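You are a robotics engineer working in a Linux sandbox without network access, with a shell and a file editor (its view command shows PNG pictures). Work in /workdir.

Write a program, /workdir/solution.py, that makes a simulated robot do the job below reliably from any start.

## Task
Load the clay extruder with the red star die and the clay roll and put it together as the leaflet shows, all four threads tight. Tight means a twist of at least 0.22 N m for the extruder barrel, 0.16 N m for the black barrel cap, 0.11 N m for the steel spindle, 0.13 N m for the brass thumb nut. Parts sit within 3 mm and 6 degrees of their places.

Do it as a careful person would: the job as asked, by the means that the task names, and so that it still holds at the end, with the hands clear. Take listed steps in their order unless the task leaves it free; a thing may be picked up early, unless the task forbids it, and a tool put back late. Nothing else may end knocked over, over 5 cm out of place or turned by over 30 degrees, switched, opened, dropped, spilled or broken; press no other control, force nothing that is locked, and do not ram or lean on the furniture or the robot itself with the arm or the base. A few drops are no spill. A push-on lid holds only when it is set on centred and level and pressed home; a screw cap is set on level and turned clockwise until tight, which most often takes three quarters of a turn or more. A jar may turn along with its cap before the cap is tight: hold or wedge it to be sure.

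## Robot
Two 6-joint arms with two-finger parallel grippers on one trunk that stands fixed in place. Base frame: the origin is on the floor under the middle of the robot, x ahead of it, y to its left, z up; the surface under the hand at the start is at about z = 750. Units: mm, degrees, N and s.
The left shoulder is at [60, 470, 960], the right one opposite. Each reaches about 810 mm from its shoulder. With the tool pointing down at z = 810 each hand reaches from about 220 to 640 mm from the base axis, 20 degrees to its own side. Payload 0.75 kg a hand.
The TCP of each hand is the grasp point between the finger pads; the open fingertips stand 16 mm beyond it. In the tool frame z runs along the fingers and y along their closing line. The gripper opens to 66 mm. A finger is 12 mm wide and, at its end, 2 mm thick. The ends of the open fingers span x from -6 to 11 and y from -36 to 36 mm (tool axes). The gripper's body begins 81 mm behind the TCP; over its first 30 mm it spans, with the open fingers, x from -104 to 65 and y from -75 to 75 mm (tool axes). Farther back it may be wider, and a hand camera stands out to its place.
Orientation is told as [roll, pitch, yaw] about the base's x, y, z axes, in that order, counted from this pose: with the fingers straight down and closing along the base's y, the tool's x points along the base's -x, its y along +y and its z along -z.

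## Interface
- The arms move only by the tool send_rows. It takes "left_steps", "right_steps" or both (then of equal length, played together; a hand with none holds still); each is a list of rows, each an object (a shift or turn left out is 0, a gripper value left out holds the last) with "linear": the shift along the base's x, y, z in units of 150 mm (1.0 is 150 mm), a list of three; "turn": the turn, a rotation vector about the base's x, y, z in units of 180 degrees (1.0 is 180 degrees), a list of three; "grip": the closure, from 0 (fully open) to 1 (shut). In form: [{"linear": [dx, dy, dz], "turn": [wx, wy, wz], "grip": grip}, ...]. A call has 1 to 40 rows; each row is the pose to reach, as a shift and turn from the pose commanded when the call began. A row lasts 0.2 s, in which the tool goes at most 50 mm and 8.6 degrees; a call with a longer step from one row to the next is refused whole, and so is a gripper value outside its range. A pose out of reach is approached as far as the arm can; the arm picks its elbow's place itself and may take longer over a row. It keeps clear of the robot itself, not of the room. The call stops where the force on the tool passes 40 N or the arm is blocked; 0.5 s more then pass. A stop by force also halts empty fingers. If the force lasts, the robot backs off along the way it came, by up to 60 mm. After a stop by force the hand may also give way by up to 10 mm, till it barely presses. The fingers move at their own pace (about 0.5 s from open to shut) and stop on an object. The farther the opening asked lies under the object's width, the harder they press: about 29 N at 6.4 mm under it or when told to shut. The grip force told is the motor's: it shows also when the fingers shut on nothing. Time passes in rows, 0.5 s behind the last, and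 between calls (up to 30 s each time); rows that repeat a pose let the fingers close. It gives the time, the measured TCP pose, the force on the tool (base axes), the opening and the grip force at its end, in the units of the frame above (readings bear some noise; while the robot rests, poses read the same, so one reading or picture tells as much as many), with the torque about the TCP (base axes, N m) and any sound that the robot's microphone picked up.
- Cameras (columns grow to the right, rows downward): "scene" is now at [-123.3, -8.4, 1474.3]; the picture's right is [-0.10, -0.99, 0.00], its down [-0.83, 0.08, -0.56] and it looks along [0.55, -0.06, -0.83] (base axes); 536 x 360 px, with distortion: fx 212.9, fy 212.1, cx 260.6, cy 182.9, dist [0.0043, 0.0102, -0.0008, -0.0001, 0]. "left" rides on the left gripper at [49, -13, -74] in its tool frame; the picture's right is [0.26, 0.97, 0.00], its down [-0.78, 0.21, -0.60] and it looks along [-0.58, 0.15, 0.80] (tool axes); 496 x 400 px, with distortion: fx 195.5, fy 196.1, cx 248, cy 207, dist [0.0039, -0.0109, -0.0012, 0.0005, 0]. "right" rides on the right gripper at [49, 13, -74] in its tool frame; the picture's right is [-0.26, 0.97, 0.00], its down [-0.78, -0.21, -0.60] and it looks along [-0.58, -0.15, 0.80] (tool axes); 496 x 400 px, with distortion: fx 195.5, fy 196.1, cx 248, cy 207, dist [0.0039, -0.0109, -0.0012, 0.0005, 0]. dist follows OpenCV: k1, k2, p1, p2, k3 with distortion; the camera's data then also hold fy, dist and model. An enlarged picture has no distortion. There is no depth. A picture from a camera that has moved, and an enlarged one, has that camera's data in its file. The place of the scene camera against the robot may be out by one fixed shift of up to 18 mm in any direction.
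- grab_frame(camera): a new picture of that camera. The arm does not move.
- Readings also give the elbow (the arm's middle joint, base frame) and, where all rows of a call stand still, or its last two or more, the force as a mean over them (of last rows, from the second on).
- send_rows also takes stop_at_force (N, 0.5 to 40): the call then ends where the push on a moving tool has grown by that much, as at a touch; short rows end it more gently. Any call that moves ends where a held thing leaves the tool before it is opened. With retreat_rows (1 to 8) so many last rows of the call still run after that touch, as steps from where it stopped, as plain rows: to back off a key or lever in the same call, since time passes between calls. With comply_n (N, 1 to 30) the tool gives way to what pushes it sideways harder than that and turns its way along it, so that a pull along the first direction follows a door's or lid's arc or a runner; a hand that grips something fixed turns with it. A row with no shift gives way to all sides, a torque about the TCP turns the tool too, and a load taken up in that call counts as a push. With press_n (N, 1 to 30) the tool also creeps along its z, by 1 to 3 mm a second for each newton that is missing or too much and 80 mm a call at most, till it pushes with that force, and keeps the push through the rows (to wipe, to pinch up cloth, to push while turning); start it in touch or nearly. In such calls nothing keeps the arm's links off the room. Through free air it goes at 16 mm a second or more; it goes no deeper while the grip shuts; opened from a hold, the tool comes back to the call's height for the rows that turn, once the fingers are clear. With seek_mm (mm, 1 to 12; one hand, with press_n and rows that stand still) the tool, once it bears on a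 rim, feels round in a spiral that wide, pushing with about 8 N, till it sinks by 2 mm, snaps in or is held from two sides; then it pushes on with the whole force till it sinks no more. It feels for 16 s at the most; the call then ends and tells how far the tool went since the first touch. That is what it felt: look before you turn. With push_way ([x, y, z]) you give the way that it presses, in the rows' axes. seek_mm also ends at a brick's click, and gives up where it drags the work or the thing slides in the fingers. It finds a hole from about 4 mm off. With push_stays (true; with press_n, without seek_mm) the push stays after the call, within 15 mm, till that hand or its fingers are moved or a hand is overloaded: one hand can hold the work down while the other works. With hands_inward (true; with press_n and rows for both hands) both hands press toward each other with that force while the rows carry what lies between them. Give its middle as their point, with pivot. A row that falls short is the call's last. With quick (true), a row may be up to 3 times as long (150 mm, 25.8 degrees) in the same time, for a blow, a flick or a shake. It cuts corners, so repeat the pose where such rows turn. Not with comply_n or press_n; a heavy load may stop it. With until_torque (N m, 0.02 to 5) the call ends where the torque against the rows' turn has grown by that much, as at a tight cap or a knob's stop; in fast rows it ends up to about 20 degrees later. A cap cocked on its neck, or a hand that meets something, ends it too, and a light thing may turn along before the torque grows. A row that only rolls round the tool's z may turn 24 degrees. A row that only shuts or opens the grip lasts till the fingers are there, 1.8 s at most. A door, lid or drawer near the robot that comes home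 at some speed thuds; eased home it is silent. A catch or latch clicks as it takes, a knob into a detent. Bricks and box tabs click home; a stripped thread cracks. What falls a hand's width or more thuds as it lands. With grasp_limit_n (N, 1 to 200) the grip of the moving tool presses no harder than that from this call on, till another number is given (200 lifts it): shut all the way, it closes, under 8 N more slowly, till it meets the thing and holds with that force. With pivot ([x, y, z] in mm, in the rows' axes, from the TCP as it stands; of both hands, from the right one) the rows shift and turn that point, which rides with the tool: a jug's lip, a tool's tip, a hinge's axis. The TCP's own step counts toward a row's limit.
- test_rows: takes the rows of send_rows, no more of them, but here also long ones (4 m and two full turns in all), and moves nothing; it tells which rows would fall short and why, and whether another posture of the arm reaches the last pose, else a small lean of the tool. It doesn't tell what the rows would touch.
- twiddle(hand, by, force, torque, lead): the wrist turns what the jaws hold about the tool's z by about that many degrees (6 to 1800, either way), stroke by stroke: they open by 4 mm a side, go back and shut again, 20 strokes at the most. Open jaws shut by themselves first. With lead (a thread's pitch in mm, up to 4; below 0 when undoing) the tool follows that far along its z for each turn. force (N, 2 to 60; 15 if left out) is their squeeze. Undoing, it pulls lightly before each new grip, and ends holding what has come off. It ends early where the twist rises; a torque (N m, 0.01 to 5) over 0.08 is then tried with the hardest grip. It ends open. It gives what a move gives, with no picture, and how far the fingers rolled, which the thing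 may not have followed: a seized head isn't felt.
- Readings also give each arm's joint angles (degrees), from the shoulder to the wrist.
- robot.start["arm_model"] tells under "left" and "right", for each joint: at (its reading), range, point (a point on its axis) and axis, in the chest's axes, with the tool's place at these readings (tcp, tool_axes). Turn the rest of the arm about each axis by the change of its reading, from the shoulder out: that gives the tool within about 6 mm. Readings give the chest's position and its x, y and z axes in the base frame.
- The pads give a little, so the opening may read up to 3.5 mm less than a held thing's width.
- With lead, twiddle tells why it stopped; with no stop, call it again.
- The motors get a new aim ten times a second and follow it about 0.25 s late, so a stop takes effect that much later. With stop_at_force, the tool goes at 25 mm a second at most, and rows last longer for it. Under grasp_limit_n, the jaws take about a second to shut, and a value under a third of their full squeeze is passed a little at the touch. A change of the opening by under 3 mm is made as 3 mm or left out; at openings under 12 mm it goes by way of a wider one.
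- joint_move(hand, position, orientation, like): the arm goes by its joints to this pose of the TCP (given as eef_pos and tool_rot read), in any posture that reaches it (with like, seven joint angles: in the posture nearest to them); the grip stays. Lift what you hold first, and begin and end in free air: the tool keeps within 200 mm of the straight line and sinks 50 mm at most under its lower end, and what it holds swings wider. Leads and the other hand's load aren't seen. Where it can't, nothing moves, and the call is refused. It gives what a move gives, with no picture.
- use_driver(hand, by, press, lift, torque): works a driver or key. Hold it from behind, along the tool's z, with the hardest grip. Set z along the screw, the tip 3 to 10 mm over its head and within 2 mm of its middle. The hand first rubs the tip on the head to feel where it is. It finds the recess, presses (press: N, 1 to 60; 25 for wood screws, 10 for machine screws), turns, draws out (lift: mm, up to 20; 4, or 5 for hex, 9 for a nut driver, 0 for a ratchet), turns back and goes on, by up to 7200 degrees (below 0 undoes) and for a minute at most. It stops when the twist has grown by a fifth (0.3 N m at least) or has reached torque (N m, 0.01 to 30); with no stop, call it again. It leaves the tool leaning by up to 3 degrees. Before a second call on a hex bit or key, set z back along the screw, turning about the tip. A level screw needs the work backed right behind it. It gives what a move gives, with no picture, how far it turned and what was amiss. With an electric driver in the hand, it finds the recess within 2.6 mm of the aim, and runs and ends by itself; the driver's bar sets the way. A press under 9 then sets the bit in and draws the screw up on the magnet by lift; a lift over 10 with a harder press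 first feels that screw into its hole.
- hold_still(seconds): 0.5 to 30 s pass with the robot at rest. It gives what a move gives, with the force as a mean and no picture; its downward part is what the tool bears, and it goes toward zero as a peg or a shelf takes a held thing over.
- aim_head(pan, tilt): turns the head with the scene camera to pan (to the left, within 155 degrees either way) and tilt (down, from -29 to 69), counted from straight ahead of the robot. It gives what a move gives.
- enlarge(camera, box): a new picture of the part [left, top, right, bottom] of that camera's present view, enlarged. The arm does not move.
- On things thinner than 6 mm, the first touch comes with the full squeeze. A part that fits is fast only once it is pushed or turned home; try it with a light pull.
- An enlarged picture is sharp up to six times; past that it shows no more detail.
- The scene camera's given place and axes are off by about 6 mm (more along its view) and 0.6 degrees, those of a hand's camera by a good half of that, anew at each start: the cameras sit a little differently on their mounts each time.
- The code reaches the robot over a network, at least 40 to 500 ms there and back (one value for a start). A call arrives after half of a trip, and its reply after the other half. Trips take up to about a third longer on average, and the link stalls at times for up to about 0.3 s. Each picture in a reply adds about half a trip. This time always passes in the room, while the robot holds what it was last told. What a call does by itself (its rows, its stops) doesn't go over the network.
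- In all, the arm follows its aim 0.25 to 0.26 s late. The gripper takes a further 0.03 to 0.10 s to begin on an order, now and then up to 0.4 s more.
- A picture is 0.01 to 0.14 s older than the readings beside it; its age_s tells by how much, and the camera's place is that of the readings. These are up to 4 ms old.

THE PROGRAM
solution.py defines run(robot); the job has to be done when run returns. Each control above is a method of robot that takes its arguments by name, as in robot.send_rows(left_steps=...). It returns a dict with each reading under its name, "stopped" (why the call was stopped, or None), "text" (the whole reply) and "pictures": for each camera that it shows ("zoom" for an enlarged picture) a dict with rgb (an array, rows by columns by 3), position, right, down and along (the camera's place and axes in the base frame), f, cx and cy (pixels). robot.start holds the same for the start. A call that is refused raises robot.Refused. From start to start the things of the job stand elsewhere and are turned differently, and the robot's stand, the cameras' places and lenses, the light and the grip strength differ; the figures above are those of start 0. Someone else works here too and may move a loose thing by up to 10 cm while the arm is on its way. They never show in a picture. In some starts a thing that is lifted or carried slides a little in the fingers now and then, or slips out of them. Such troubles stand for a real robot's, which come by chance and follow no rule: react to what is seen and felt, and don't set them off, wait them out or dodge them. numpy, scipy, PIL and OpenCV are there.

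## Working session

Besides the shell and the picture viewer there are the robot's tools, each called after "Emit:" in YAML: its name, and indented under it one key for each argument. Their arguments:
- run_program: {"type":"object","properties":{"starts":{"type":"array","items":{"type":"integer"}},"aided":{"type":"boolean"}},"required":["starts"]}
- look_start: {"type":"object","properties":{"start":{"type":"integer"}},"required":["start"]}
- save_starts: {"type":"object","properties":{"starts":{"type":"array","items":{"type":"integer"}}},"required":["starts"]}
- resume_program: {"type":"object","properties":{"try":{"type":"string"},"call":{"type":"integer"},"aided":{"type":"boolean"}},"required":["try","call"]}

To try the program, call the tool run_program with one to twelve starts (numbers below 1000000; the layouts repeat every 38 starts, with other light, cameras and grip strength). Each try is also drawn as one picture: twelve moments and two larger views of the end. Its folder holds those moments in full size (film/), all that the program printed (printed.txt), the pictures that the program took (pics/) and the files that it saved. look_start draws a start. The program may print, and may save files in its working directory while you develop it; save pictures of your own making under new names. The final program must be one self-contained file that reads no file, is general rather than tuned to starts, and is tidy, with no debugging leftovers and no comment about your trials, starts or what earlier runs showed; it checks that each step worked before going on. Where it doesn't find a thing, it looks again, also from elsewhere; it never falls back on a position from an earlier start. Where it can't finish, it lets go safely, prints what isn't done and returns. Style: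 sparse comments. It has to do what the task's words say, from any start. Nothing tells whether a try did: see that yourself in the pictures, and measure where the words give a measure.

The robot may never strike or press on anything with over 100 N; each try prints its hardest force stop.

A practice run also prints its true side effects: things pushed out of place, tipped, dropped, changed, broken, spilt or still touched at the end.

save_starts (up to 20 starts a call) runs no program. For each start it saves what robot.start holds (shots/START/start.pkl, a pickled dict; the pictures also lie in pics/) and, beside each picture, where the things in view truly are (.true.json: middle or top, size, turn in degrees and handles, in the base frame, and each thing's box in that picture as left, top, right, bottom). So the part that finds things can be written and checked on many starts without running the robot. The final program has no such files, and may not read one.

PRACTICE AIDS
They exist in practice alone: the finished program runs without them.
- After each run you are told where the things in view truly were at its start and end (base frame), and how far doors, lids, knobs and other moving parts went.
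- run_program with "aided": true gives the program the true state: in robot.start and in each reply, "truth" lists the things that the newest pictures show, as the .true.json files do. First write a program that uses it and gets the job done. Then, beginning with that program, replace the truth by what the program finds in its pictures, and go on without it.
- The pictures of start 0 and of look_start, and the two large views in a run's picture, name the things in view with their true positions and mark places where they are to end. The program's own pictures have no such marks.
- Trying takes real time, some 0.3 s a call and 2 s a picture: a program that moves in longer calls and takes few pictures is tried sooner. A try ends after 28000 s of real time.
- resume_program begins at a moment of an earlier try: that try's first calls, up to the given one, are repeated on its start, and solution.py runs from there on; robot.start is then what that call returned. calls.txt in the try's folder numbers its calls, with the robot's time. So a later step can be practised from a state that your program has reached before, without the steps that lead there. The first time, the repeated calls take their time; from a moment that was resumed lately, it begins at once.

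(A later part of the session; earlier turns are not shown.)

```bash
cd /workdir/dev; cp -r src src_v11; cat src/10_robot.py src/40_parts.py
```

```text
# ---------------------------------------------------------------- robot

class Link:
    """Passes calls to the robot and keeps the newest readings."""

    def __init__(self, robot):
        self.robot = robot
        self.state = dict(robot.start)

    def call(self, name, **arguments):
        try:
            reply = getattr(self.robot, name)(**arguments)
        except self.robot.Refused as refusal:
            raise Trouble(f"{name} was refused: {refusal}") from refusal
        self.state.update(reply)
        return reply

    def shoot(self, camera, box=None):
        if box is None:
            return self.call("grab_frame", camera=camera)["pictures"][camera]
        return self.call("enlarge", camera=camera, box=[int(v) for v in box])["pictures"]["zoom"]


class View:
    """A picture with its lens and its place."""

    def __init__(self, shot):
        self.rgb = np.ascontiguousarray(shot["rgb"][..., :3])
        self.size = np.array(self.rgb.shape[1::-1])
        self.focal = np.array([shot["f"], shot.get("fy", shot["f"])], float)
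        self.centre = np.array([shot["cx"], shot["cy"]], float)
        self.dist = shot.get("dist")
        u, _, v = np.linalg.svd(np.stack([shot["right"], shot["down"], shot["along"]], 1))
        self.told = pose(shot["position"])
        self.told[:3, :3] = u @ v
        self.pose = self.told

    @property
    def eye(self):
        return self.pose[:3, 3]

    def project(self, points):
        d = (np.asarray(points, float) - self.eye) @ self.pose[:3, :3]
        xy = d[..., :2] / np.maximum(d[..., 2:], 1e-3)
        if self.dist is not None:
            k1, k2, p1, p2, k3 = self.dist
            x, y = np.moveaxis(np.clip(xy, -3, 3), -1, 0)
            r = x * x + y * y
            gain = r * (k1 + r * (k2 + r * k3))
            bent = np.stack([x * gain + 2 * p1 * x * y + p2 * (r + 2 * x * x),
                             y * gain + 2 * p2 * x * y + p1 * (r + 2 * y * y)], -1)
            xy = xy + bent * (r < 4)[..., None]
        return xy * self.focal + self.centre

    def ray(self, uv):
        """The way that a pixel looks, leaving distortion aside."""
        return self.pose[:3, :3] @ np.r_[(uv - self.centre) / self.focal, 1]

    def margin(self, uv):
        return np.minimum(uv, self.size - 1 - uv).min(-1)

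    def sample(self, uv, image=None):
        grid = np.clip(uv, -9, 9999).astype(np.float32)
        image = self.rgb if image is None else image
        return cv2.remap(image, grid[..., 0], grid[..., 1], cv2.INTER_LINEAR, borderMode=cv2.BORDER_REPLICATE)


class Camera:
    """Wide and enlarged pictures of one camera."""

    def __init__(self, link, name):
        self.link, self.name = link, name
        self.lens = View(link.robot.start["pictures"][name])

    def wide(self):
        self.lens = View(self.link.shoot(self.name))
        self.lens.pose = self.camera_now()
        return copy.copy(self.lens)

    def close_up(self, points, most=6.0):
        """An enlarged picture that takes in these points, or None if they are out of view."""
        self.lens.pose = self.camera_now()
        uv, size = self.lens.project(points), self.lens.size
        low, high = np.clip(uv.min(0), 0, size), np.clip(uv.max(0), 0, size)
        if (high - low).min() < 2:
            return None
        half = size / 2 * np.clip(((high - low) / size).max(), 1 / most, 0.8)
        middle = np.clip((low + high) / 2, half, size - half)
        view = View(self.link.shoot(self.name, np.r_[middle - half, middle + half]))
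        view.pose = self.camera_now()
        return view


class Head(Camera):
    def __init__(self, link):
        super().__init__(link, "scene")
        self.correction = np.eye(4)

    def camera_now(self):
        return self.correction @ self.lens.told


class Arm(Camera):
    """One arm with its camera. Poses and joint angles are true ones: the readings plus fitted errors."""

    LEAST_STEP = np.array([0.04, 0.06, 0.08, 0.03, 0.03, 0.1])
    FRICTION = np.array([0.25, 0.27, 0.17, 0.08, 0.08, 0.15])
    ERROR_SPREAD = np.array([2, 1, 1, 4, 4, 4, 0.4, 0.4, 0.4, 4, 4, 4, 12, 12, 5, 0.8])
    OPEN = 66.0

    def __init__(self, link, name):
        super().__init__(link, name)
        self.side = 1 if name == "left" else -1
        self.mount = inv(self.told_pose()) @ self.lens.told
        self.errors = np.zeros(16)
        self.sightings = []
        self.slack, self.bias = np.zeros(6), np.zeros(6)
        self.aim = self.told_pose()
        self.held = None
        self.home = inverse(self.side, shift(300, 470 * self.side, 1040) @ TOOL_DOWN)[0]
        self.trail = [self.home]

    def reading(self, what):
        return np.array(self.link.state[f"{self.name}_{what}"], float)

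    def told_pose(self):
        T = pose(self.reading("eef_pos"))
        T[:3, :3] = Rotation.from_euler("xyz", self.reading("tool_rot"), degrees=True).as_matrix()
        return T @ TOOL_DOWN

    def told_joints(self):
        near = np.delete(self.reading("joint angles"), 2)
        q = nearest_posture(self.side, self.told_pose(), near)
        return near if np.isnan(q).any() else q

    @property
    def joints(self):
        return self.told_joints() + self.errors[:6]

    @property
    def tool(self):
        return self.tool_at(self.joints)

    @property
    def width(self):
        return float(self.reading("gripper_width"))

    @property
    def parked(self):
        return np.abs(self.joints - self.home).max() < 8

    @property
    def carried(self):
        """The pose of what the hand holds."""
        return self.tool @ inv(self.held.tool)

    def load(self):
        """Points of what the hand holds, in the tool frame."""
        if self.held is None:
            return None
        shape = self.held.kind.shape
        return carry(inv(self.held.tool), np.r_[shape.corners, shape.edges[::4, :3]])

    def base(self, errors=None):
        errors = self.errors if errors is None else errors
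        return nudged(np.eye(4), errors[12:15], (0, 0, errors[15]), about=shoulder(self.side))

    def tool_at(self, q):
        return self.base() @ forward(self.side, q)

    def postures(self, T):
        return inverse(self.side, inv(self.base()) @ T)

    def posture_near(self, T, near):
        return nearest_posture(self.side, inv(self.base()) @ T, near)

    def camera_at(self, told_joints, errors):
        tool = self.base(errors) @ forward(self.side, told_joints + errors[:6])
        return tool @ nudged(self.mount, errors[9:12], errors[6:9])

    def camera_now(self):
        return self.camera_at(self.told_joints(), self.errors)

    def learn(self, seen, weight):
        """Fits joint offsets, camera mount and base shift to the places where the camera found itself."""
        self.sightings.append((self.told_joints(), seen, weight))
        joints, places, weights = (np.array(column) for column in zip(*self.sightings))

        def misfit(errors):
            T = self.camera_at(joints, errors)
            turn = Rotation.from_matrix(places[:, :3, :3] @ T[:, :3, :3].transpose(0, 2, 1))
            gap = np.c_[turn.as_rotvec(degrees=True), places[:, :3, 3] - T[:, :3, 3]]
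            return np.r_[np.einsum("nij,nj->ni", weights, gap).ravel(), errors / self.ERROR_SPREAD]

        self.errors = least_squares(misfit, self.errors, loss="soft_l1", f_scale=2.0).x

    def command(self, told, slack):
        """The joint commands under which the arm rests there, each joint led by its friction."""
        sag = droop(self.side, told)
        return told - sag + (self.FRICTION + 0.37 * np.abs(sag)) * slack + self.bias

    def strain(self):
        """How far each joint's command lies beyond the one that would just hold it where it is."""
        told = self.told_joints()
        return np.nan_to_num(nearest_posture(self.side, self.aim, told) - self.command(told, self.slack))

    def follow(self, path, **options):
        """Plays joint waypoints; a plain number among them is an opening for the fingers."""
        at, slack, last = self.told_joints(), np.zeros(6), self.aim
        rows = []
        for q in path:
            if np.isscalar(q):
                rows += [(last, {"grip": float(np.clip(1 - q / self.OPEN, 0, 1))})] * 2
                continue
            q = q - self.errors[:6]
            moves = np.abs(q - at) > self.LEAST_STEP
            slack, at = np.where(moves, np.sign(q - at), slack), np.where(moves, q, at)
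            T = forward(self.side, self.command(at, slack))
            gap, turn = T[:3, 3] - last[:3, 3], turn_between(last, T)
            count = int(max(norm(gap) / 45, norm(turn) / 8.4)) + 1
            rows += [(nudged(last, gap * k / count, turn * k / count), {}) for k in range(1, count + 1)]
            last, self.slack = T, slack
        for batch in np.array_split(np.arange(len(rows)), (len(rows) + 39) // 40):
            origin, self.aim = self.aim, rows[batch[-1]][0]
            steps = [{"linear": list((T - origin)[:3, 3] / 150), "turn": list(turn_between(origin, T) / 180), **grip}
                     for T, grip in (rows[k] for k in batch)]
            self.check(self.link.call("send_rows", **{f"{self.name}_steps": steps}, **options))

    def check(self, reply):
        if reply["stopped"]:
            self.aim, self.slack = forward(self.side, self.command(self.told_joints(), 0)), np.zeros(6)
            raise Trouble(f"the {self.name} arm: {reply['stopped']}")

    def relax(self):
        """Stops pushing on whatever the hand touches."""
        self.follow([self.joints] * 2)

    def line_path(self, T, q, step, about=None):
        """Joint waypoints that carry a point of the tool straight to where pose T puts it."""
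        here = self.tool_at(q)
        about = np.zeros(3) if about is None else about
        start = carry(here, about)
        gap, turn = carry(T, about) - start, turn_between(here, T)
        count = int(np.ceil(max(norm(gap) / step, norm(turn) / 5, 1)))
        path = []
        for part in np.arange(1, count + 1) / count:
            q = self.posture_near(nudged(here, gap * part, turn * part, start), q)
            if np.isnan(q).any():
                raise Trouble(f"the {self.name} arm cannot reach that far")
            path.append(q)
        return path

    def line(self, T, step=20.0):
        self.follow(self.line_path(T, self.joints, step))

    def trace(self, poses):
        """Goes through poses close to the present one, a row for each."""
        self.follow([self.line_path(T, self.joints, 99)[-1] for T in poses])

    def settle(self, T, within, tip=(0, 0, 0), upright=0.2):
        """Brings a point of the tool to its place by as few joints as will do; the height counts less."""
        scale = np.diag([1, 1, upright])
        for _ in range(5):
            q = self.joints

            def gap(joints):
                now = self.tool_at(joints)
                return np.r_[scale @ (carry(T, tip) - carry(now, tip)), 0.7 * turn_between(now, T)]

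            left = gap(q)
            if norm(left) < within:
                break
            J = np.array([left - gap(q + 0.1 * d) for d in np.eye(6)]).T / 0.1
            for free in ([3, 4, 5], [0, 3, 4, 5], [0, 2, 3, 4, 5], [0, 1, 2, 3, 4, 5]):
                A = J[:, free]
                step = np.zeros(6)
                step[free] = np.linalg.solve(A.T @ A + 0.01 * np.eye(len(free)), A.T @ left)
                if norm(left - J @ step) < 0.7 * within:
                    break
            count = int(np.ceil(max(norm(left[:3]) / 15, norm(left[3:]) / 3)))
            path = [q + step * k / count for k in range(1, count + 1)]
            self.follow(path + path[-1:])
            note("   settle", left[:3], step, self.joints - q, self.bias)
            self.bias = np.clip(self.bias + 0.3 * self.strain() * np.abs(self.slack), -0.8, 0.8)
        return norm(scale @ (carry(T, tip) - carry(self.tool, tip)))

    def swing(self, q, halvings=4):
        """Goes to a posture by the joints, in pieces if need be."""
        start, told = self.told_joints(), q - self.errors[:6]
        where = forward(self.side, np.linspace(start, told, 13))[:, :3, 3]
        bulge = norm(where - np.linspace(where[0], where[-1], 13)).max()
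        if not halvings or (bulge < 170 and where[:, 2].min() > where[[0, -1], 2].min() - 35):
            slack = np.where(np.abs(told - start) > 0.5, np.sign(told - start), 0)
            self.bias *= 0.7
            T = forward(self.side, self.command(told, slack)) @ TOOL_DOWN
            try:
                reply = self.link.call(
                    "joint_move", hand=self.name, position=list(T[:3, 3]), like=list(np.insert(told, 2, 0.0)),
                    orientation=list(Rotation.from_matrix(T[:3, :3]).as_euler("xyz", degrees=True)))
            except Trouble:
                if not halvings:
                    raise
            else:
                self.slack, self.aim = slack, T @ TOOL_DOWN
                return self.check(reply)
        between = (self.joints + q) / 2
        between[4] = np.copysign(max(abs(between[4]), 8), between[4])
        self.swing(between, halvings - 1)
        self.swing(q, halvings - 1)

    def grip(self, width, **options):
        self.follow([width], **options)

    def rest(self, seconds=0.5):
        self.check(self.link.call("hold_still", seconds=seconds))


# ---------------------------------------------------------------- the parts, each with z up as assembled

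class Grip:
    """The fingers close along the part's y, on its point (x, 0, height), and their tips reach beyond that point."""

    def __init__(self, width, height, reach, pitch, x=0.0, cost=0.0, frame=np.eye(4), play=16):
        self.width, self.pitch, self.cost = width, pitch, cost
        self.opening = min(Arm.OPEN, width + play)
        self.kind = None
        self.tool = (frame @ shift(x, 0, height) @ spin(1, pitch) @ TOOL_DOWN
                     @ shift(-2.5 * abs(np.sin(np.radians(pitch))), 0, reach - FINGER_TIP))

    def measured(self, tool, place):
        """This grip as it has come out."""
        grip = copy.copy(self)
        grip.tool = inv(place) @ tool
        return grip

    def fits(self, width):
        return abs(width - self.width + 1.2) < 2.8


class Kind:
    """A part. Rests are the tilts at which it can lie; spare grips serve only to move it to a handier spot."""

    def __init__(self, name, shape, colour, rests, grips=(), spare=(), period=0, squeeze=200.0):
        self.name, self.shape, self.colour = name, shape, colour
        self.grips, self.spare = [*grips, *spare], spare
        self.period, self.squeeze = period, squeeze
        self.rests = [self.resting(tilt) for tilt in rests]
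        self.turns = spin(2, np.arange(0, 360, period or 15))
        for grip in self.grips:
            grip.kind = self

    def lyings(self, spot, rests):
        """Poses with the middle at that spot, turned every way."""
        turns = [spin(2, yaw) @ rest for rest in rests for yaw in (
            [0] if self.upright(rest) else np.arange(0, self.period or 360, 6))]
        return [pose(spot - carry(T, self.shape.middle)) @ T for T in turns]

    def distance(self, A, B):
        return norm(carry(A, self.shape.middle) - carry(B, self.shape.middle))

    def upright(self, T):
        """Whether this is a round thing that stands on an end."""
        return abs(T[2, 2]) > 0.99 and not self.period

    def resting(self, tilt):
        T = spin(1, tilt) @ pose(-self.shape.middle)
        return shift(z=-carry(T, self.shape.corners)[:, 2].min()) @ T


def grips(width, height, reach, pitches, cost=0.0, x=0.0, best=0):
    """A fan of grips; leaning ones sit higher, so that the fingertips stay level."""
    return [Grip(width, height + 3 * abs(np.sin(np.radians(2 * pitch))), reach, pitch, x,
                 cost + abs(abs(pitch) - best) / 30) for pitch in pitches]


FINGER_TIP = 16.0
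FROM_ABOVE = (0, -15, 15, -28, 28, -40, -52)
LEANING = (-28, -40, -52)
ACROSS = (-90, 90, -75, 75, -60, 60, -105, 105, -120, 120)
SLANTING = (-45, 45, -135, 135)
FROM_BELOW = (180, 160, -160, 135, -135)

STAND = Kind("stand", Shape(
    [(20, 62, 74), (7, 12, 52, 49), (7, 12, 52, -49)],
    [(-79.6, 79.6, -60, 60, 0, 12), (-59.7, 59.7, -28, 28, 52, 62), (28, 34, -40.5, 40.5, 12, 17),
     (-34, -28, -40.5, 40.5, 12, 17), (-34, 34, 40.5, 46, 12, 19.5)],
    [circle(11.7, 74), circle(10.2, 72.5)], 2), "green", [0], period=360)
DIE = Kind("red star die", Shape([(18.6, 8, 18), (9.6, 0, 8)]), "red", [0, 180, 90, 42],
           grips(37, 14, 5, FROM_ABOVE) + grips(37, 13, 7, ACROSS + FROM_BELOW, 2, best=90))
BARREL = Kind("barrel", Shape([(26, 0, 26), (18, 26, 92)], marks=[circle(20.9, 0), circle(14.7, 92)]), "grey",
              [97, 0, 180], grips(36, 50, 10, ACROSS, best=80) + grips(36, 72, 10, ACROSS, 0.7, best=80)
              + grips(36, 78, 10, FROM_ABOVE, 0.5) + grips(36, 66, 5, SLANTING + (-90, 90), 3, best=90))
CLAY = Kind("clay roll", Shape([(13.9, 2, 54), (12, 0, 56)], marks=[circle(12, 0), circle(12, 56)], rims=False),
            "clay", [0, 90], grips(28, 48, 6, FROM_ABOVE) + grips(28, 38, 8, ACROSS, 1, best=75), squeeze=4.0)
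PISTON = Kind("piston", Shape([(14.5, 0, 12), (7, 12, 24)]), "brass", [0, 90, 112, 180],
              grips(14, 19, 5, (0, -15, 15, 28)) + grips(14, 19.5, 5, LEANING, x=2.5)
              + grips(29, 7, 7, ACROSS + FROM_BELOW, 2, best=90))
CAP = Kind("barrel cap", Shape([(23.9, 0, 33), (10.9, 33, 40)], [], [circle(6.8, 40), circle(18.8, 0)], 0.8), "black",
           [0, 90, 180], grips(48, 22, 9, FROM_ABOVE) + grips(48, 18, 10, ACROSS + FROM_BELOW, 2, best=90))
SPINDLE = Kind("spindle", Shape([(4.5, 0, 37), (14.9, 37, 49), (5.6, 49, 59), (2.9, 59, 72)]), "grey", [90, -90],
               grips(30, 43, 8, ACROSS + SLANTING, best=75),
               grips(30, 43, 8, (-38, 38, -142, 142), 2, best=75)
               + grips(9, 27, 6, (-90, 90, -65, 65, -115, 115), 7, best=90)
               + [Grip(12, 12, 3, 0, cost=2, frame=shift(z=43) @ spin(0, side), play=30) for side in (-90, 90)])
HANDLE = Kind("handle bar", Shape([], [(-55, 55, -11, 11, 0, 12.3)], [rectangle(-5.4, 5.4, -5.4, 5.4, 12.3)], 1.2),
              "orange", [0], [grip for pitches, cost, x in (
                  ((0, -15, 15, 28, 34), 0, 0), ((-28,), 1, 0), ((28, 34), 1.5, -18), ((34,), 3, -32), ((-40,), 4, -18),
                  ((-40, -52), 6, -32), ((-52,), 9, -42)) for grip in grips(22, 7, 5, pitches, cost, x)], period=180)
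NUT = Kind("thumb nut", Shape([(13.2, 0, 13)], marks=[circle(3.2, 13), circle(3.2, 0)]), "brass", [0, 90],
           grips(27, 7.5, 5, FROM_ABOVE) + grips(27, 6.5, 7, ACROSS, 2, best=90))
SLIDE = Kind("catch slide", Shape([], [(-55.2, 55.2, -27, 27, 0, 16.3)], [rectangle(-51.2, 51.2, -23, 23, 16)], 2.4),
             "white", [0], grips(54, 10.5, 5, (-28, -40), x=-46) + grips(54, 10.5, 5, (-52,), 1, x=-46),
             grips(54, 9, 5, FROM_ABOVE), period=180)
BLUE_DIE = Kind("blue die", DIE.shape, "blue", [0])
YELLOW_DIE = Kind("yellow die", DIE.shape, "yellow", [0])
BRIDGE = Solid([STAND.shape.pieces[k] for k in (0, 1, 2, 4)])
SQUARE_CORNERS, SQUARE_EDGES = tapered_square((4.9, 49), (4.9, 58), (3.1, 60.6))
SQUARE = detail(Solid([SQUARE_CORNERS, drum_corners(2.9, 59, 72)]),
                Shape([], [(-5, 5, -5, 5, 49, 61)], SQUARE_EDGES, rims=False))
LOOKALIKES = {PISTON: NUT, NUT: PISTON}
LOOSE = (SLIDE, HANDLE, BLUE_DIE, YELLOW_DIE, DIE, CLAY, CAP, BARREL, NUT, PISTON, SPINDLE)
```

```bash
cd /workdir/dev; cat src/30_shapes.py; cat hooks.py dev.py t15.py lk.py
```

```text
# ---------------------------------------------------------------- shapes and their edges in pictures

def circle(radius, z, count=None, x=0.0):
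    """An edge as rows of a point and the step to the next one."""
    count = count or int(np.clip(radius * 2.4, 16, 48))
    a = np.linspace(0, 2 * np.pi, count, endpoint=False)
    cos, sin, step = np.cos(a), np.sin(a), 2 * np.pi * radius / count
    return np.c_[x + radius * cos, radius * sin, np.full(count, z), -step * sin, step * cos, np.zeros(count)]


def segment(a, b, step=3.0):
    a, b = np.array(a, float), np.array(b, float)
    count = int(np.clip(norm(b - a) / step, 4, 20))
    return np.c_[a + np.outer((np.arange(count) + 0.5) / count, b - a), np.tile((b - a) / count, (count, 1))]


def rectangle(x0, x1, y0, y1, z):
    corners = [(x0, y0, z), (x1, y0, z), (x1, y1, z), (x0, y1, z)]
    return np.concatenate([segment(corners[k - 1], corners[k]) for k in range(4)])


class Solid:
    """A union of convex pieces, each given by its corner points."""

    def __init__(self, pieces):
        self.pieces = [np.array(piece, float) for piece in pieces]
        planes = [np.unique(ConvexHull(piece).equations.round(5), axis=0) for piece in self.pieces]
        self.starts = np.cumsum([0] + [len(p) for p in planes[:-1]])
        self.planes = np.concatenate(planes)
        self.corners = np.concatenate(self.pieces)
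        self.middle = (self.corners.min(0) + self.corners.max(0)) / 2
        self.radius = norm(self.corners - self.middle).max()

    def gap(self, points):
        """A lower bound of each point's distance; negative inside."""
        heights = points @ self.planes[:, :3].T + self.planes[:, 3]
        return np.maximum.reduceat(heights, self.starts, axis=-1).min(-1)

    def hides(self, points, eye, grow=-0.15):
        near, far = (p @ self.planes[:, :3].T + self.planes[:, 3] - grow for p in (points, eye))
        cut = near / np.where(near == far, 1e-9, near - far)
        enter = np.maximum.reduceat(np.where(near > 0, np.where(far > 0, 2, cut), 0), self.starts, axis=-1)
        leave = np.minimum.reduceat(np.where(far > 0, cut, 1), self.starts, axis=-1)
        return (enter < leave).any(-1)


def drum_corners(radius, low, high, x=0.0):
    return np.r_[circle(radius, low, 20, x), circle(radius, high, 20, x)][:, :3]


def block_corners(*limits):
    return np.array(list(itertools.product(limits[:2], limits[2:4], limits[4:])), float)


class Shape(Solid):
    """Drums (radius, low, high, x) and blocks (x0, x1, y0, y1, z0, z1), with further edges drawn on them."""

    def __init__(self, drums=(), blocks=(), marks=(), rounding=0.0, rims=True):
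        self.drums = [tuple(drum) + (0.0,) * (4 - len(drum)) for drum in drums]
        super().__init__([drum_corners(*drum) for drum in self.drums] + [block_corners(*b) for b in blocks])
        lines = [(edges, 0 * UP, 0 * UP) for edges in marks]
        for radius, low, high, x in self.drums if rims else ():
            for z, face in ((low, -UP), (high, UP)):
                lines.append((circle(radius, z, x=x), circle(radius, 0)[:, :3] / radius, face))
        for limits in np.reshape(blocks, (-1, 3, 2)) if rims else ():
            for axis, i, j in itertools.product(range(3), (0, 1), (0, 1)):
                along, one, other = np.roll(np.eye(3), -axis, 0)
                corner = one * limits[:, i] + other * limits[:, j]
                ends = [corner + along * limits[:, k] for k in (0, 1)]
                lines.append((segment(*ends), one * (2 * i - 1), other * (2 * j - 1)))
        self.edges = np.concatenate([edges for edges, _, _ in lines])
        self.faces = np.concatenate([np.stack(np.broadcast_arrays(edges[:, :3], a, b)[1:], 1) for edges, a, b in lines])
        beyond = self.edges[:, None, :3] + 0.5 * self.faces - 0.4 * self.faces[:, ::-1]
        self.faces *= rounding * (self.gap(beyond) > 0).all(1)[:, None, None]
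        self.skin = self.spread_points(0.8)

    def spread_points(self, inset, step=4.0):
        """Points just under the surface."""
        low, high = self.corners.min(0), self.corners.max(0)
        step = max(step, self.radius / 11)
        axes = [np.linspace(a + inset, b - inset, int((b - a) / step) + 2) for a, b in zip(low, high)]
        points = np.stack(np.meshgrid(*axes), -1).reshape(-1, 3)
        gap = self.gap(points)
        return points[(gap < -inset / 2) & (gap > -step)]

    def outline(self, eye):
        """The edge points that can be seen from there, with their directions."""
        facing = np.einsum("nij,nj->ni", self.faces, eye - self.edges[:, :3])
        shares = unit(np.where((facing > 0).all(1, keepdims=True), 1.0, np.abs(facing[:, ::-1])))
        edges, insets = [self.edges], [np.einsum("ni,nij->nj", shares - 1, self.faces)]
        for radius, low, high, x in self.drums:
            d = eye[:2] - [x, 0]
            if norm(d) > radius + 1:
                for a in np.arctan2(d[1], d[0]) + np.array([-1, 1]) * np.arccos(radius / norm(d)):
                    foot = [x + radius * np.cos(a), radius * np.sin(a)]
                    edges.append(segment(foot + [low], foot + [high]))
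                    insets.append(0 * edges[-1][:, :3])
        edges, insets = np.concatenate(edges), np.concatenate(insets)
        return np.c_[edges[:, :3] + insets, edges[:, 3:]][~self.hides(edges[:, :3], eye)]


def detail(whole, shape):
    """A piece of a larger solid, to be fitted by itself."""
    shape.hides = whole.hides
    return shape


def tapered_square(*levels):
    """Corners and edges of a post with these (half width, height)."""
    rings = [[(x * half, y * half, z) for x, y in ((1, 1), (-1, 1), (-1, -1), (1, -1))] for half, z in levels]
    edges = [segment(ring[k - 1], ring[k], 1.2) for ring in rings for k in range(4)]
    edges += [segment(a, b, 1.0) for low, high in zip(rings, rings[1:]) for a, b in zip(low, high)]
    return np.reshape(rings, (-1, 3)), edges


def in_sight(view, points, screens):
    """Which points are in the picture and not behind one of the screens, each a solid and its pose."""
    free = (view.margin(view.project(points)) > 3) & ((points - view.eye) @ view.pose[:3, 2] > 5)
    for solid, T in screens:
        if free.any():
            back = inv(T)
            free[free] = ~solid.hides(carry(back, points[free]), carry(back, view.eye), grow=0.8)
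    return free


def drawn(shape, T, view, screens=()):
    """Visible edge points in the shape's frame, their pixels, the normals there and their shares of the whole."""
    edges = shape.outline(carry(inv(T), view.eye))
    edges = edges[in_sight(view, carry(T, edges[:, :3]), screens)]
    uv = view.project(carry(T, edges[:, :3]))
    along = view.project(carry(T, edges[:, :3] + 0.02 * edges[:, 3:])) - uv
    return edges[:, :3], uv, unit(along)[:, ::-1] * [1, -1], norm(along) / max(norm(along).sum(), 1e-9)


def pixels_per_mm(view, points):
    return view.focal[0] / np.maximum((points - view.eye) @ view.pose[:3, 2], 10)


def shading(view):
    """Brightness and colour channels in which a step of 1 is a clear edge."""
    if not hasattr(view, "shading"):
        log = np.log(cv2.GaussianBlur(view.rgb.astype(np.float32), (0, 0), 0.7) + 25)
        view.shading = np.dstack([5 * log.mean(2), 9 * (log[..., 0] - log[..., 1]), 7 * (log[..., 1] - log[..., 2])])
    return view.shading


def nearest_edges(view, uv, normals, reach, length):
    """Offset along each normal to the likeliest edge, and that edge's strength between 0 and 1."""
    offsets = np.arange(-np.ceil(reach) - 5, np.ceil(reach) + 5.1, 0.5)
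    line = uv[:, None] + normals[:, None] * offsets[:, None]
    aside = length * normals[:, None, ::-1] * [1, -1]
    halves = [sum(view.sample(line + k * way * aside, shading(view)) for k in (0.35, 1)) / 2 for way in (1, -1)]
    sharp, soft = (gaussian_filter1d(halves, s, axis=2, order=1, mode="nearest") for s in (1.4, 7.0))
    step = 9 * np.sqrt(np.maximum((sharp - 0.7 * soft).prod(0).sum(-1), 0))
    middle, before, after = step[:, 1:-1], step[:, :-2], step[:, 2:]
    strength = middle / (middle + 0.5) * ((middle >= before) & (middle >= after)) * (np.abs(offsets[1:-1]) <= reach)
    best = (strength * np.exp(-0.7 * (offsets[1:-1] / reach) ** 2)).argmax(1)
    b, m, a, s = (v[np.arange(len(uv)), best] for v in (before, middle, after, strength))
    return offsets[1:-1][best] + 0.25 * np.clip((b - a) / np.minimum(b - 2 * m + a, -1e-6), -1, 1), s


def fit_shape(shape, T, view, screens, spread, reaches, axes=np.eye(3)):
    """Fits a pose to edges; spread holds the prior's turns and shifts along the axes.

    Gives the share of the visible edges that the picture bears out, also in the worst direction, and the pose."""
    prior, basis = T, np.kron(np.eye(2), axes)
    H = basis / np.square(spread) @ basis.T
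    for reach in reaches:
        points, uv, normals, shares = drawn(shape, T, view, screens)
        if len(points) < 8:
            return 0.0, T
        scales = pixels_per_mm(view, carry(T, points))
        scale = min(np.median(scales), 6.0)
        zoom, pixels = np.maximum(scales / scale, 0.8), max(reach * scale, 1.5)
        offset, strength = nearest_edges(view, uv, normals * zoom[:, None], pixels, np.clip(scale, 1.2, 4))
        target, noise = np.sum(uv * normals, 1) + offset * zoom, pixels * zoom / 3
        for _ in range(4):
            centre, world = carry(T, shape.middle), carry(T, points)
            uv = view.project(world)
            slope = np.stack([np.sum((view.project(world + 0.1 * d) - uv) * normals, 1) for d in np.eye(3)], 1) * 10
            J, r = np.c_[np.cross(world - centre, slope) * np.pi / 180, slope], target - np.sum(uv * normals, 1)
            weighted = J * (strength / (1 + (r / noise) ** 2) ** 2 / (2 * noise) ** 2)[:, None]
            back = np.r_[turn_between(T, prior), carry(prior, shape.middle) - centre]
            x = np.linalg.solve(H + weighted.T @ J, H @ back + weighted.T @ r)
            T = nudged(T, x[3:], x[:3], centre)
    hits = np.clip(2.6 * strength - 0.35, 0, 1) * (np.abs(r) < 2.6 * noise)
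    borne, every, few = (normals.T * hits * shares) @ normals, (normals.T * shares) @ normals, np.eye(2) / len(hits)
    worst = np.linalg.eigvals(np.linalg.solve(every + few, borne + hits @ shares * few)).real.min()
    return (hits @ shares + worst) / 2, T


def pooled(field, stride, pad):
    size = (stride + 1) | 1
    field = cv2.GaussianBlur(cv2.dilate(field, np.ones((size, size), np.uint8)), (0, 0), 0.4 * stride)
    return np.pad(field[::stride, ::stride], pad)


def edge_fields(view):
    """Edge strength in eight directions."""
    if not hasattr(view, "fields"):
        sharp = 0.6 * (shading(view) - 0.7 * cv2.GaussianBlur(shading(view), (0, 0), 3.5))
        gx, gy = cv2.Sobel(sharp, -1, 1, 0), cv2.Sobel(sharp, -1, 0, 1)
        xx, xy, yy = ((a * b).sum(2) for a, b in ((gx, gx), (gx, gy), (gy, gy)))
        step, angle = np.sqrt(xx + yy), np.arctan2(2 * xy, xx - yy)
        strength = step ** 2 / (step ** 2 + 0.16) * (step > 0.75 * cv2.dilate(step, np.ones((5, 5), np.uint8)))
        view.fields = [(strength * np.maximum(np.cos(angle - k * np.pi / 4), 0) ** 3).astype(np.float32)
                       for k in range(8)]
    return view.fields


def search(shape, poses, view, screens, span, step, paint=None, across=UP):
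    """Slides each pose's outline over the picture. Gives (score, pose moved square to `across`), best first."""
    scale = pixels_per_mm(view, carry(poses[0], shape.middle))
    stride = max(int(round(step * scale)), 1)
    cells = int(span * scale / stride) + 1
    fields = [pooled(field, stride, cells + 1) for field in edge_fields(view)]
    fields = [field - 0.7 * cv2.blur(field, (13, 13)) for field in fields]
    if paint is not None:
        fields.append(np.pad(cv2.blur(paint, (stride, stride))[::stride, ::stride], cells + 1))
    windows = np.lib.stride_tricks.sliding_window_view(np.array(fields), (2 * cells + 1,) * 2, axis=(1, 2))

    def around(layers, uv):
        column, row = np.round(uv / stride).astype(int).T + 1
        return windows[layers, row, column]

    found = []
    for T in poses:
        _, uv, normals, shares = drawn(shape, T, view, screens)
        if len(uv) < 12:
            continue
        ways = np.round(np.arctan2(normals[:, 1], normals[:, 0]) * 8 / np.pi).astype(int) % 8
        score = np.tensordot(shares, around(ways, uv), 1)
        if paint is not None:
            skin = carry(T, shape.skin[::len(shape.skin) // 90 + 1])
            score = score + 0.4 * around(8, np.clip(view.project(skin), 0, view.size - 1)).mean(0)
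        moved = (np.array(np.unravel_index(score.argmax(), score.shape))[::-1] - cells) * stride
        middle = carry(T, shape.middle)
        ray = view.ray(view.project(middle) + moved)
        found.append((score.max(), pose(view.eye + ray * ((middle - view.eye) @ across) / (ray @ across) - middle) @ T))
    return sorted(found, key=lambda pair: -pair[0])


class Look:
    """A picture and the solids that hide things in it. Poses are sought square to `across`, fitted along `axes`."""

    def __init__(self, view, screens, across=UP, axes=np.eye(3)):
        self.view, self.screens, self.across, self.axes = view, screens, across, axes

    def fit(self, shape, T, spread, reaches=(2.5, 1.5, 0.8, 0.45)):
        return fit_shape(shape, T, self.view, self.screens, spread, reaches, self.axes)

    def find(self, shape, guesses, span, spread):
        """(support, pose) of the best fit within span of a guess; the first guess is favoured."""
        found = [T for some in (guesses[:1], guesses[1:]) if some for _, T in search(
            shape, some, self.view, self.screens, span, 0.6, across=self.across)[:min(4 + len(some) // 8, 16)]]
        fits = [self.fit(shape, T, spread) for T in found + guesses[:1]]
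        counts = [len(drawn(shape, T, self.view, self.screens)[0]) for _, T in fits]
        fits = [(support * min(count / 30, 1) ** 0.5, T) for (support, T), count in zip(fits, counts)]

        def merit(fit):
            moved = norm(carry(fit[1], shape.middle) - carry(guesses[0], shape.middle))
            return fit[0] - min(0.008 * (moved + norm(turn_between(guesses[0], fit[1]))), 0.1)

        return max(fits, key=merit)
import pickle, time, os
np.set_printoptions(precision=2,suppress=True,linewidth=200)
_LOG=open('log.txt','w')
def log(*a):
    print(*[round(x,2) if isinstance(x,float) else x for x in a],file=_LOG,flush=True)
_call=Link.call
def _c(self,name,**k):
    self.count=getattr(self,'count',0)+1
    r=_call(self,name,**k)
    if 'truth' in r:
        self.truth=getattr(self,'truth',{t['name']:t for t in self.robot.start.get('truth',[])}); self.truth.update({t['name']:t for t in r['truth']})
    if r.get('stopped') or name in('twiddle',): log('   #',self.count,name,'stopped:',r.get('stopped'))
    extra=[l for l in r['text'].split('\n') if not l.startswith(('left_','right_','chest','head','time_s','taken')) and 'times;' not in l and 'stops so far' not in l and not l.startswith('stopped') and 'joints allow' not in l]
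    if extra: log('   #',self.count,name,extra)
    return r
Link.call=_c
def _gs(self):
    d=dict(self.__dict__); d.pop('robot'); d['state']={k:v for k,v in d['state'].items() if k!='pictures'}; return d
Link.__getstate__=_gs
class _P(pickle.Pickler):
    def persistent_id(self,o):
        if isinstance(o,(Kind,Solid)): return next((n for n,v in globals().items() if v is o and n.isupper()),None)
        return o.__name__ if isinstance(o,type) and globals().get(o.__name__) is o else None
    def reducer_override(self,o):
        t=type(o)
        if not isinstance(o,(type,tuple)) and globals().get(t.__name__) is t and t.__module__==__name__:
            st=o.__getstate__(); return (object.__new__,(t,),st)
        return NotImplemented
def dump(o,n):
    with open(n,'wb') as f: _P(f).dump(o)
def load(n):
    u=type('U',(pickle.Unpickler,),{'persistent_load':lambda s,i:globals()[i]})(open(n,'rb')); return u.load()
def resume(robot,f):
    st=load(f); link=st[0]; link.robot=robot; link.state.update(robot.start); link.count=getattr(link,'count',0)
    return st
def truth_pose(link,board,name):
    b=link.truth['extruder ware board']; t=link.truth[name]
    W=board.frame@inv(pose([b['centre'][0],b['centre'][1],760],(0,0,b['yaw']+90)))
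    return W@pose(t['centre'],(0,0,t['yaw']))
def overlay(view,items,scale=1,screens=()):
    im=cv2.resize(view.rgb,None,fx=scale,fy=scale,interpolation=cv2.INTER_CUBIC)
    for k,(shape,T) in enumerate(items):
        uv=drawn(shape,T,view,screens)[1]
        for p in (uv+.5)*scale-.5: cv2.circle(im,(int(p[0]*16),int(p[1]*16)),18,[(0,255,255),(255,0,255),(0,255,0)][k%3],-1,cv2.LINE_AA,4)
    return im
NAMES={STAND:'extruder stand',DIE:'red star die',BARREL:'extruder barrel',CLAY:'red clay roll',PISTON:'brass piston',CAP:'black barrel cap',SPINDLE:'steel spindle',HANDLE:'orange handle bar',NUT:'brass thumb nut',SLIDE:'white catch slide',BLUE_DIE:'blue round die',YELLOW_DIE:'yellow square die'}
JOB=[None]; PICS=[0]; _SV=[]
def true_place(link,board,kind):
    t=link.truth[NAMES[kind]]; T=truth_pose(link,board,NAMES[kind])
    if kind is SLIDE: T=T@spin(2,90)
    tilt=t.get('tilt',0)
    if tilt>60: T=T@spin(1,-tilt if kind is SPINDLE else tilt)
    return T@pose(-kind.shape.middle)
def truth(h,kind,cam='scene'):
    if not h.link.robot.start.get('truth'): return ''
    h.link.truth.pop(NAMES[kind],None); h.link.shoot(cam); t=h.link.truth.get(NAMES[kind]); s=h.link.truth['extruder stand']
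    return 'unseen' if t is None else f"T({t['centre'][0]-s['centre'][0]:.0f},{t['centre'][1]-s['centre'][1]:.0f}) z{t['foot_top_z'][0]-760:.0f}-{t['foot_top_z'][1]-760:.0f} yaw{t['yaw']:.0f} tilt{t['tilt']}"
def note(*a):
    h=JOB[0]
    if a[0]=='survey':
        k,sc,T=a[1:]; d=''
        if T is not None and NAMES[k] in getattr(h.link,'truth',{}):
            e=norm((carry(T,k.shape.middle)-carry(true_place(h.link,h.board,k),k.shape.middle))); d=f'[{e:.0f}]' if e>4 else ''
        _SV.append(f"{k.name.split()[-1][:3]}{sc:.2f}{d}"); return
    if _SV: log('survey',*_SV); _SV.clear()
    log(f"{getattr(h.link,'count',0)}|{h.link.state['time_s']:.0f}" if h else '',*[x.name if isinstance(x,Kind) else x for x in a])
def snap(view,items,tag,screens=()):
    cv2.imwrite(f'v{PICS[0]:03d}_{tag}.jpg',overlay(view,items,screens=screens)[...,::-1]); PICS[0]+=1
import sys
_look,_find=Hands.look,Look.find
def _l(self,camera,kind,*a,**k):
    L=_look(self,camera,kind,*a,**k); L.kind=kind; L.n=PICS[0]; PICS[0]+=1; L.by=sys._getframe(1).f_code.co_name; L.finds=[]
    v=copy.copy(L.view); L.plain=v
    if L.by in('find_square','seen_in_place'): cv2.imwrite(f'v{L.n:03d}_{kind.name.split()[-1]}.jpg',v.rgb[...,::-1]); dump((v,L.screens,kind,L.by,L.across,L.axes,[],dict(self.room.places)),f'v{L.n:03d}.pkl')
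    L.places=dict(self.room.places)
    return L
def _fi(L,shape,guesses,span,spread):
    s,T=_find(L,shape,guesses,span,spread)
    if hasattr(L,'n'):
        kind=next(k for k in (L.kind,*NAMES) if k.shape is shape)
        note('look',f'v{L.n}',kind,round(s,2),*(['wide'] if len(guesses)>20 else [turn_between(guesses[0],T).round(1)]),(carry(T,shape.middle)-carry(guesses[0],shape.middle)).round(1))
        L.finds.append((kind,np.array(guesses[:40]),span,spread,s,T))
        best=max(L.finds,key=lambda f:f[4])
        cv2.imwrite(f'v{L.n:03d}_{L.kind.name.split()[-1]}.jpg',overlay(L.view,[(best[0].shape,best[5])],screens=L.screens)[...,::-1])
        dump((L.plain,L.screens,L.kind,L.by,L.across,L.axes,L.finds,L.places),f'v{L.n:03d}.pkl')
    return s,T
Hands.look,Look.find=_l,_fi
_Sinit=Survey.__init__
def _si(self,room,view,wood):
    _Sinit(self,room,view,wood); cv2.imwrite(f'v{PICS[0]:03d}_survey.jpg',view.rgb[...,::-1]); dump((copy.copy(view).__dict__.__class__({k:v for k,v in view.__dict__.items() if k not in('shading','fields')}),wood,room.frame,list(room.fixed),dict(room.places),list(JOB[0].built) if JOB[0] else [],getattr(JOB[0].link,'truth',None) if JOB[0] else None),f's{PICS[0]:03d}.pkl'); PICS[0]+=1
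Survey.__init__=_si
def save(h,name): dump((h.link,h),name+'.pkl'); note('SAVED',name)
def cont(robot,f):
    h=resume(robot,'/workdir/runs/'+f+'.pkl')[1]; JOB[0]=h; return h
import traceback
_note=note
def note(*a):
    if a[0]=='TROUBLE': a=a+('/'.join(f"{f.name}" for f in traceback.extract_tb(a[1].__traceback__)[2:]),type(a[1]).__name__)
    _note(*a)
_init,_finish,_ready=Job.__init__,Job.finish,Job.get_ready
def _i(self,robot): JOB[0]=self; _init(self,robot)
def _f(self,step):
    note('absent',step.kind,self.seen_in_place(step)[0])
    _finish(self,step); save(self,step.kind.name.split()[-1])
def _g(self): _ready(self); save(self,'start')
Job.__init__,Job.finish,Job.get_ready=_i,_f,_g
_run=run
def run(robot):
    _run(robot); h=JOB[0]; note('END',*[truth(h,s.kind) for s in STEPS])
exec(open('/workdir/dev/dv.py').read()); exec(open('/workdir/dev/dev.py').read())
import glob,collections,re
note=lambda *a:None
def dumps(pat='035_*',kind=None):
    for f in sorted(glob.glob(f'/workdir/runs/{pat}/v*.pkl')):
        if kind is None or glob.glob(f[:-4]+'_'+kind+'.jpg'): yield f
def short(f): p=f.split('/'); return p[-2].replace('_start','s')[3:]+'v'+p[-1][1:4]
def path(n,run='035'): s,v=n[1:].split('v'); return f'/workdir/runs/{run}_start{s}/v{int(v):03d}.pkl'
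class D:
    def __init__(s,f):
        s.f=f; s.name=short(f); s.view,s.screens,s.kind,s.by,s.across,s.axes,s.finds,s.places=load(f); s.look=Look(s.view,s.screens,s.across,s.axes)
        s.support,s.T=max([f[4:] for f in s.finds],key=first) if s.finds else (0,None)
def show(items,cols=5,scale=0.6,out='/tmp/m1.png'):
    """items: (view,[(shape,T)],screens,label)"""
    ims=[]
    for v,it,sc,label in items:
        im=overlay(v,it,screens=sc)[...,::-1].copy()
        im=cv2.resize(im,(int(496*scale),int(496*scale*items[0][0].size[1]/items[0][0].size[0])),interpolation=cv2.INTER_AREA)
        cv2.putText(im,label,(3,13),0,0.42,(0,0,0),3); cv2.putText(im,label,(3,13),0,0.42,(255,255,255),1); ims.append(im)
    while len(ims)%cols: ims.append(0*ims[0])
    cv2.imwrite(out,np.vstack([np.hstack(ims[i:i+cols]) for i in range(0,len(ims),cols)]))
```

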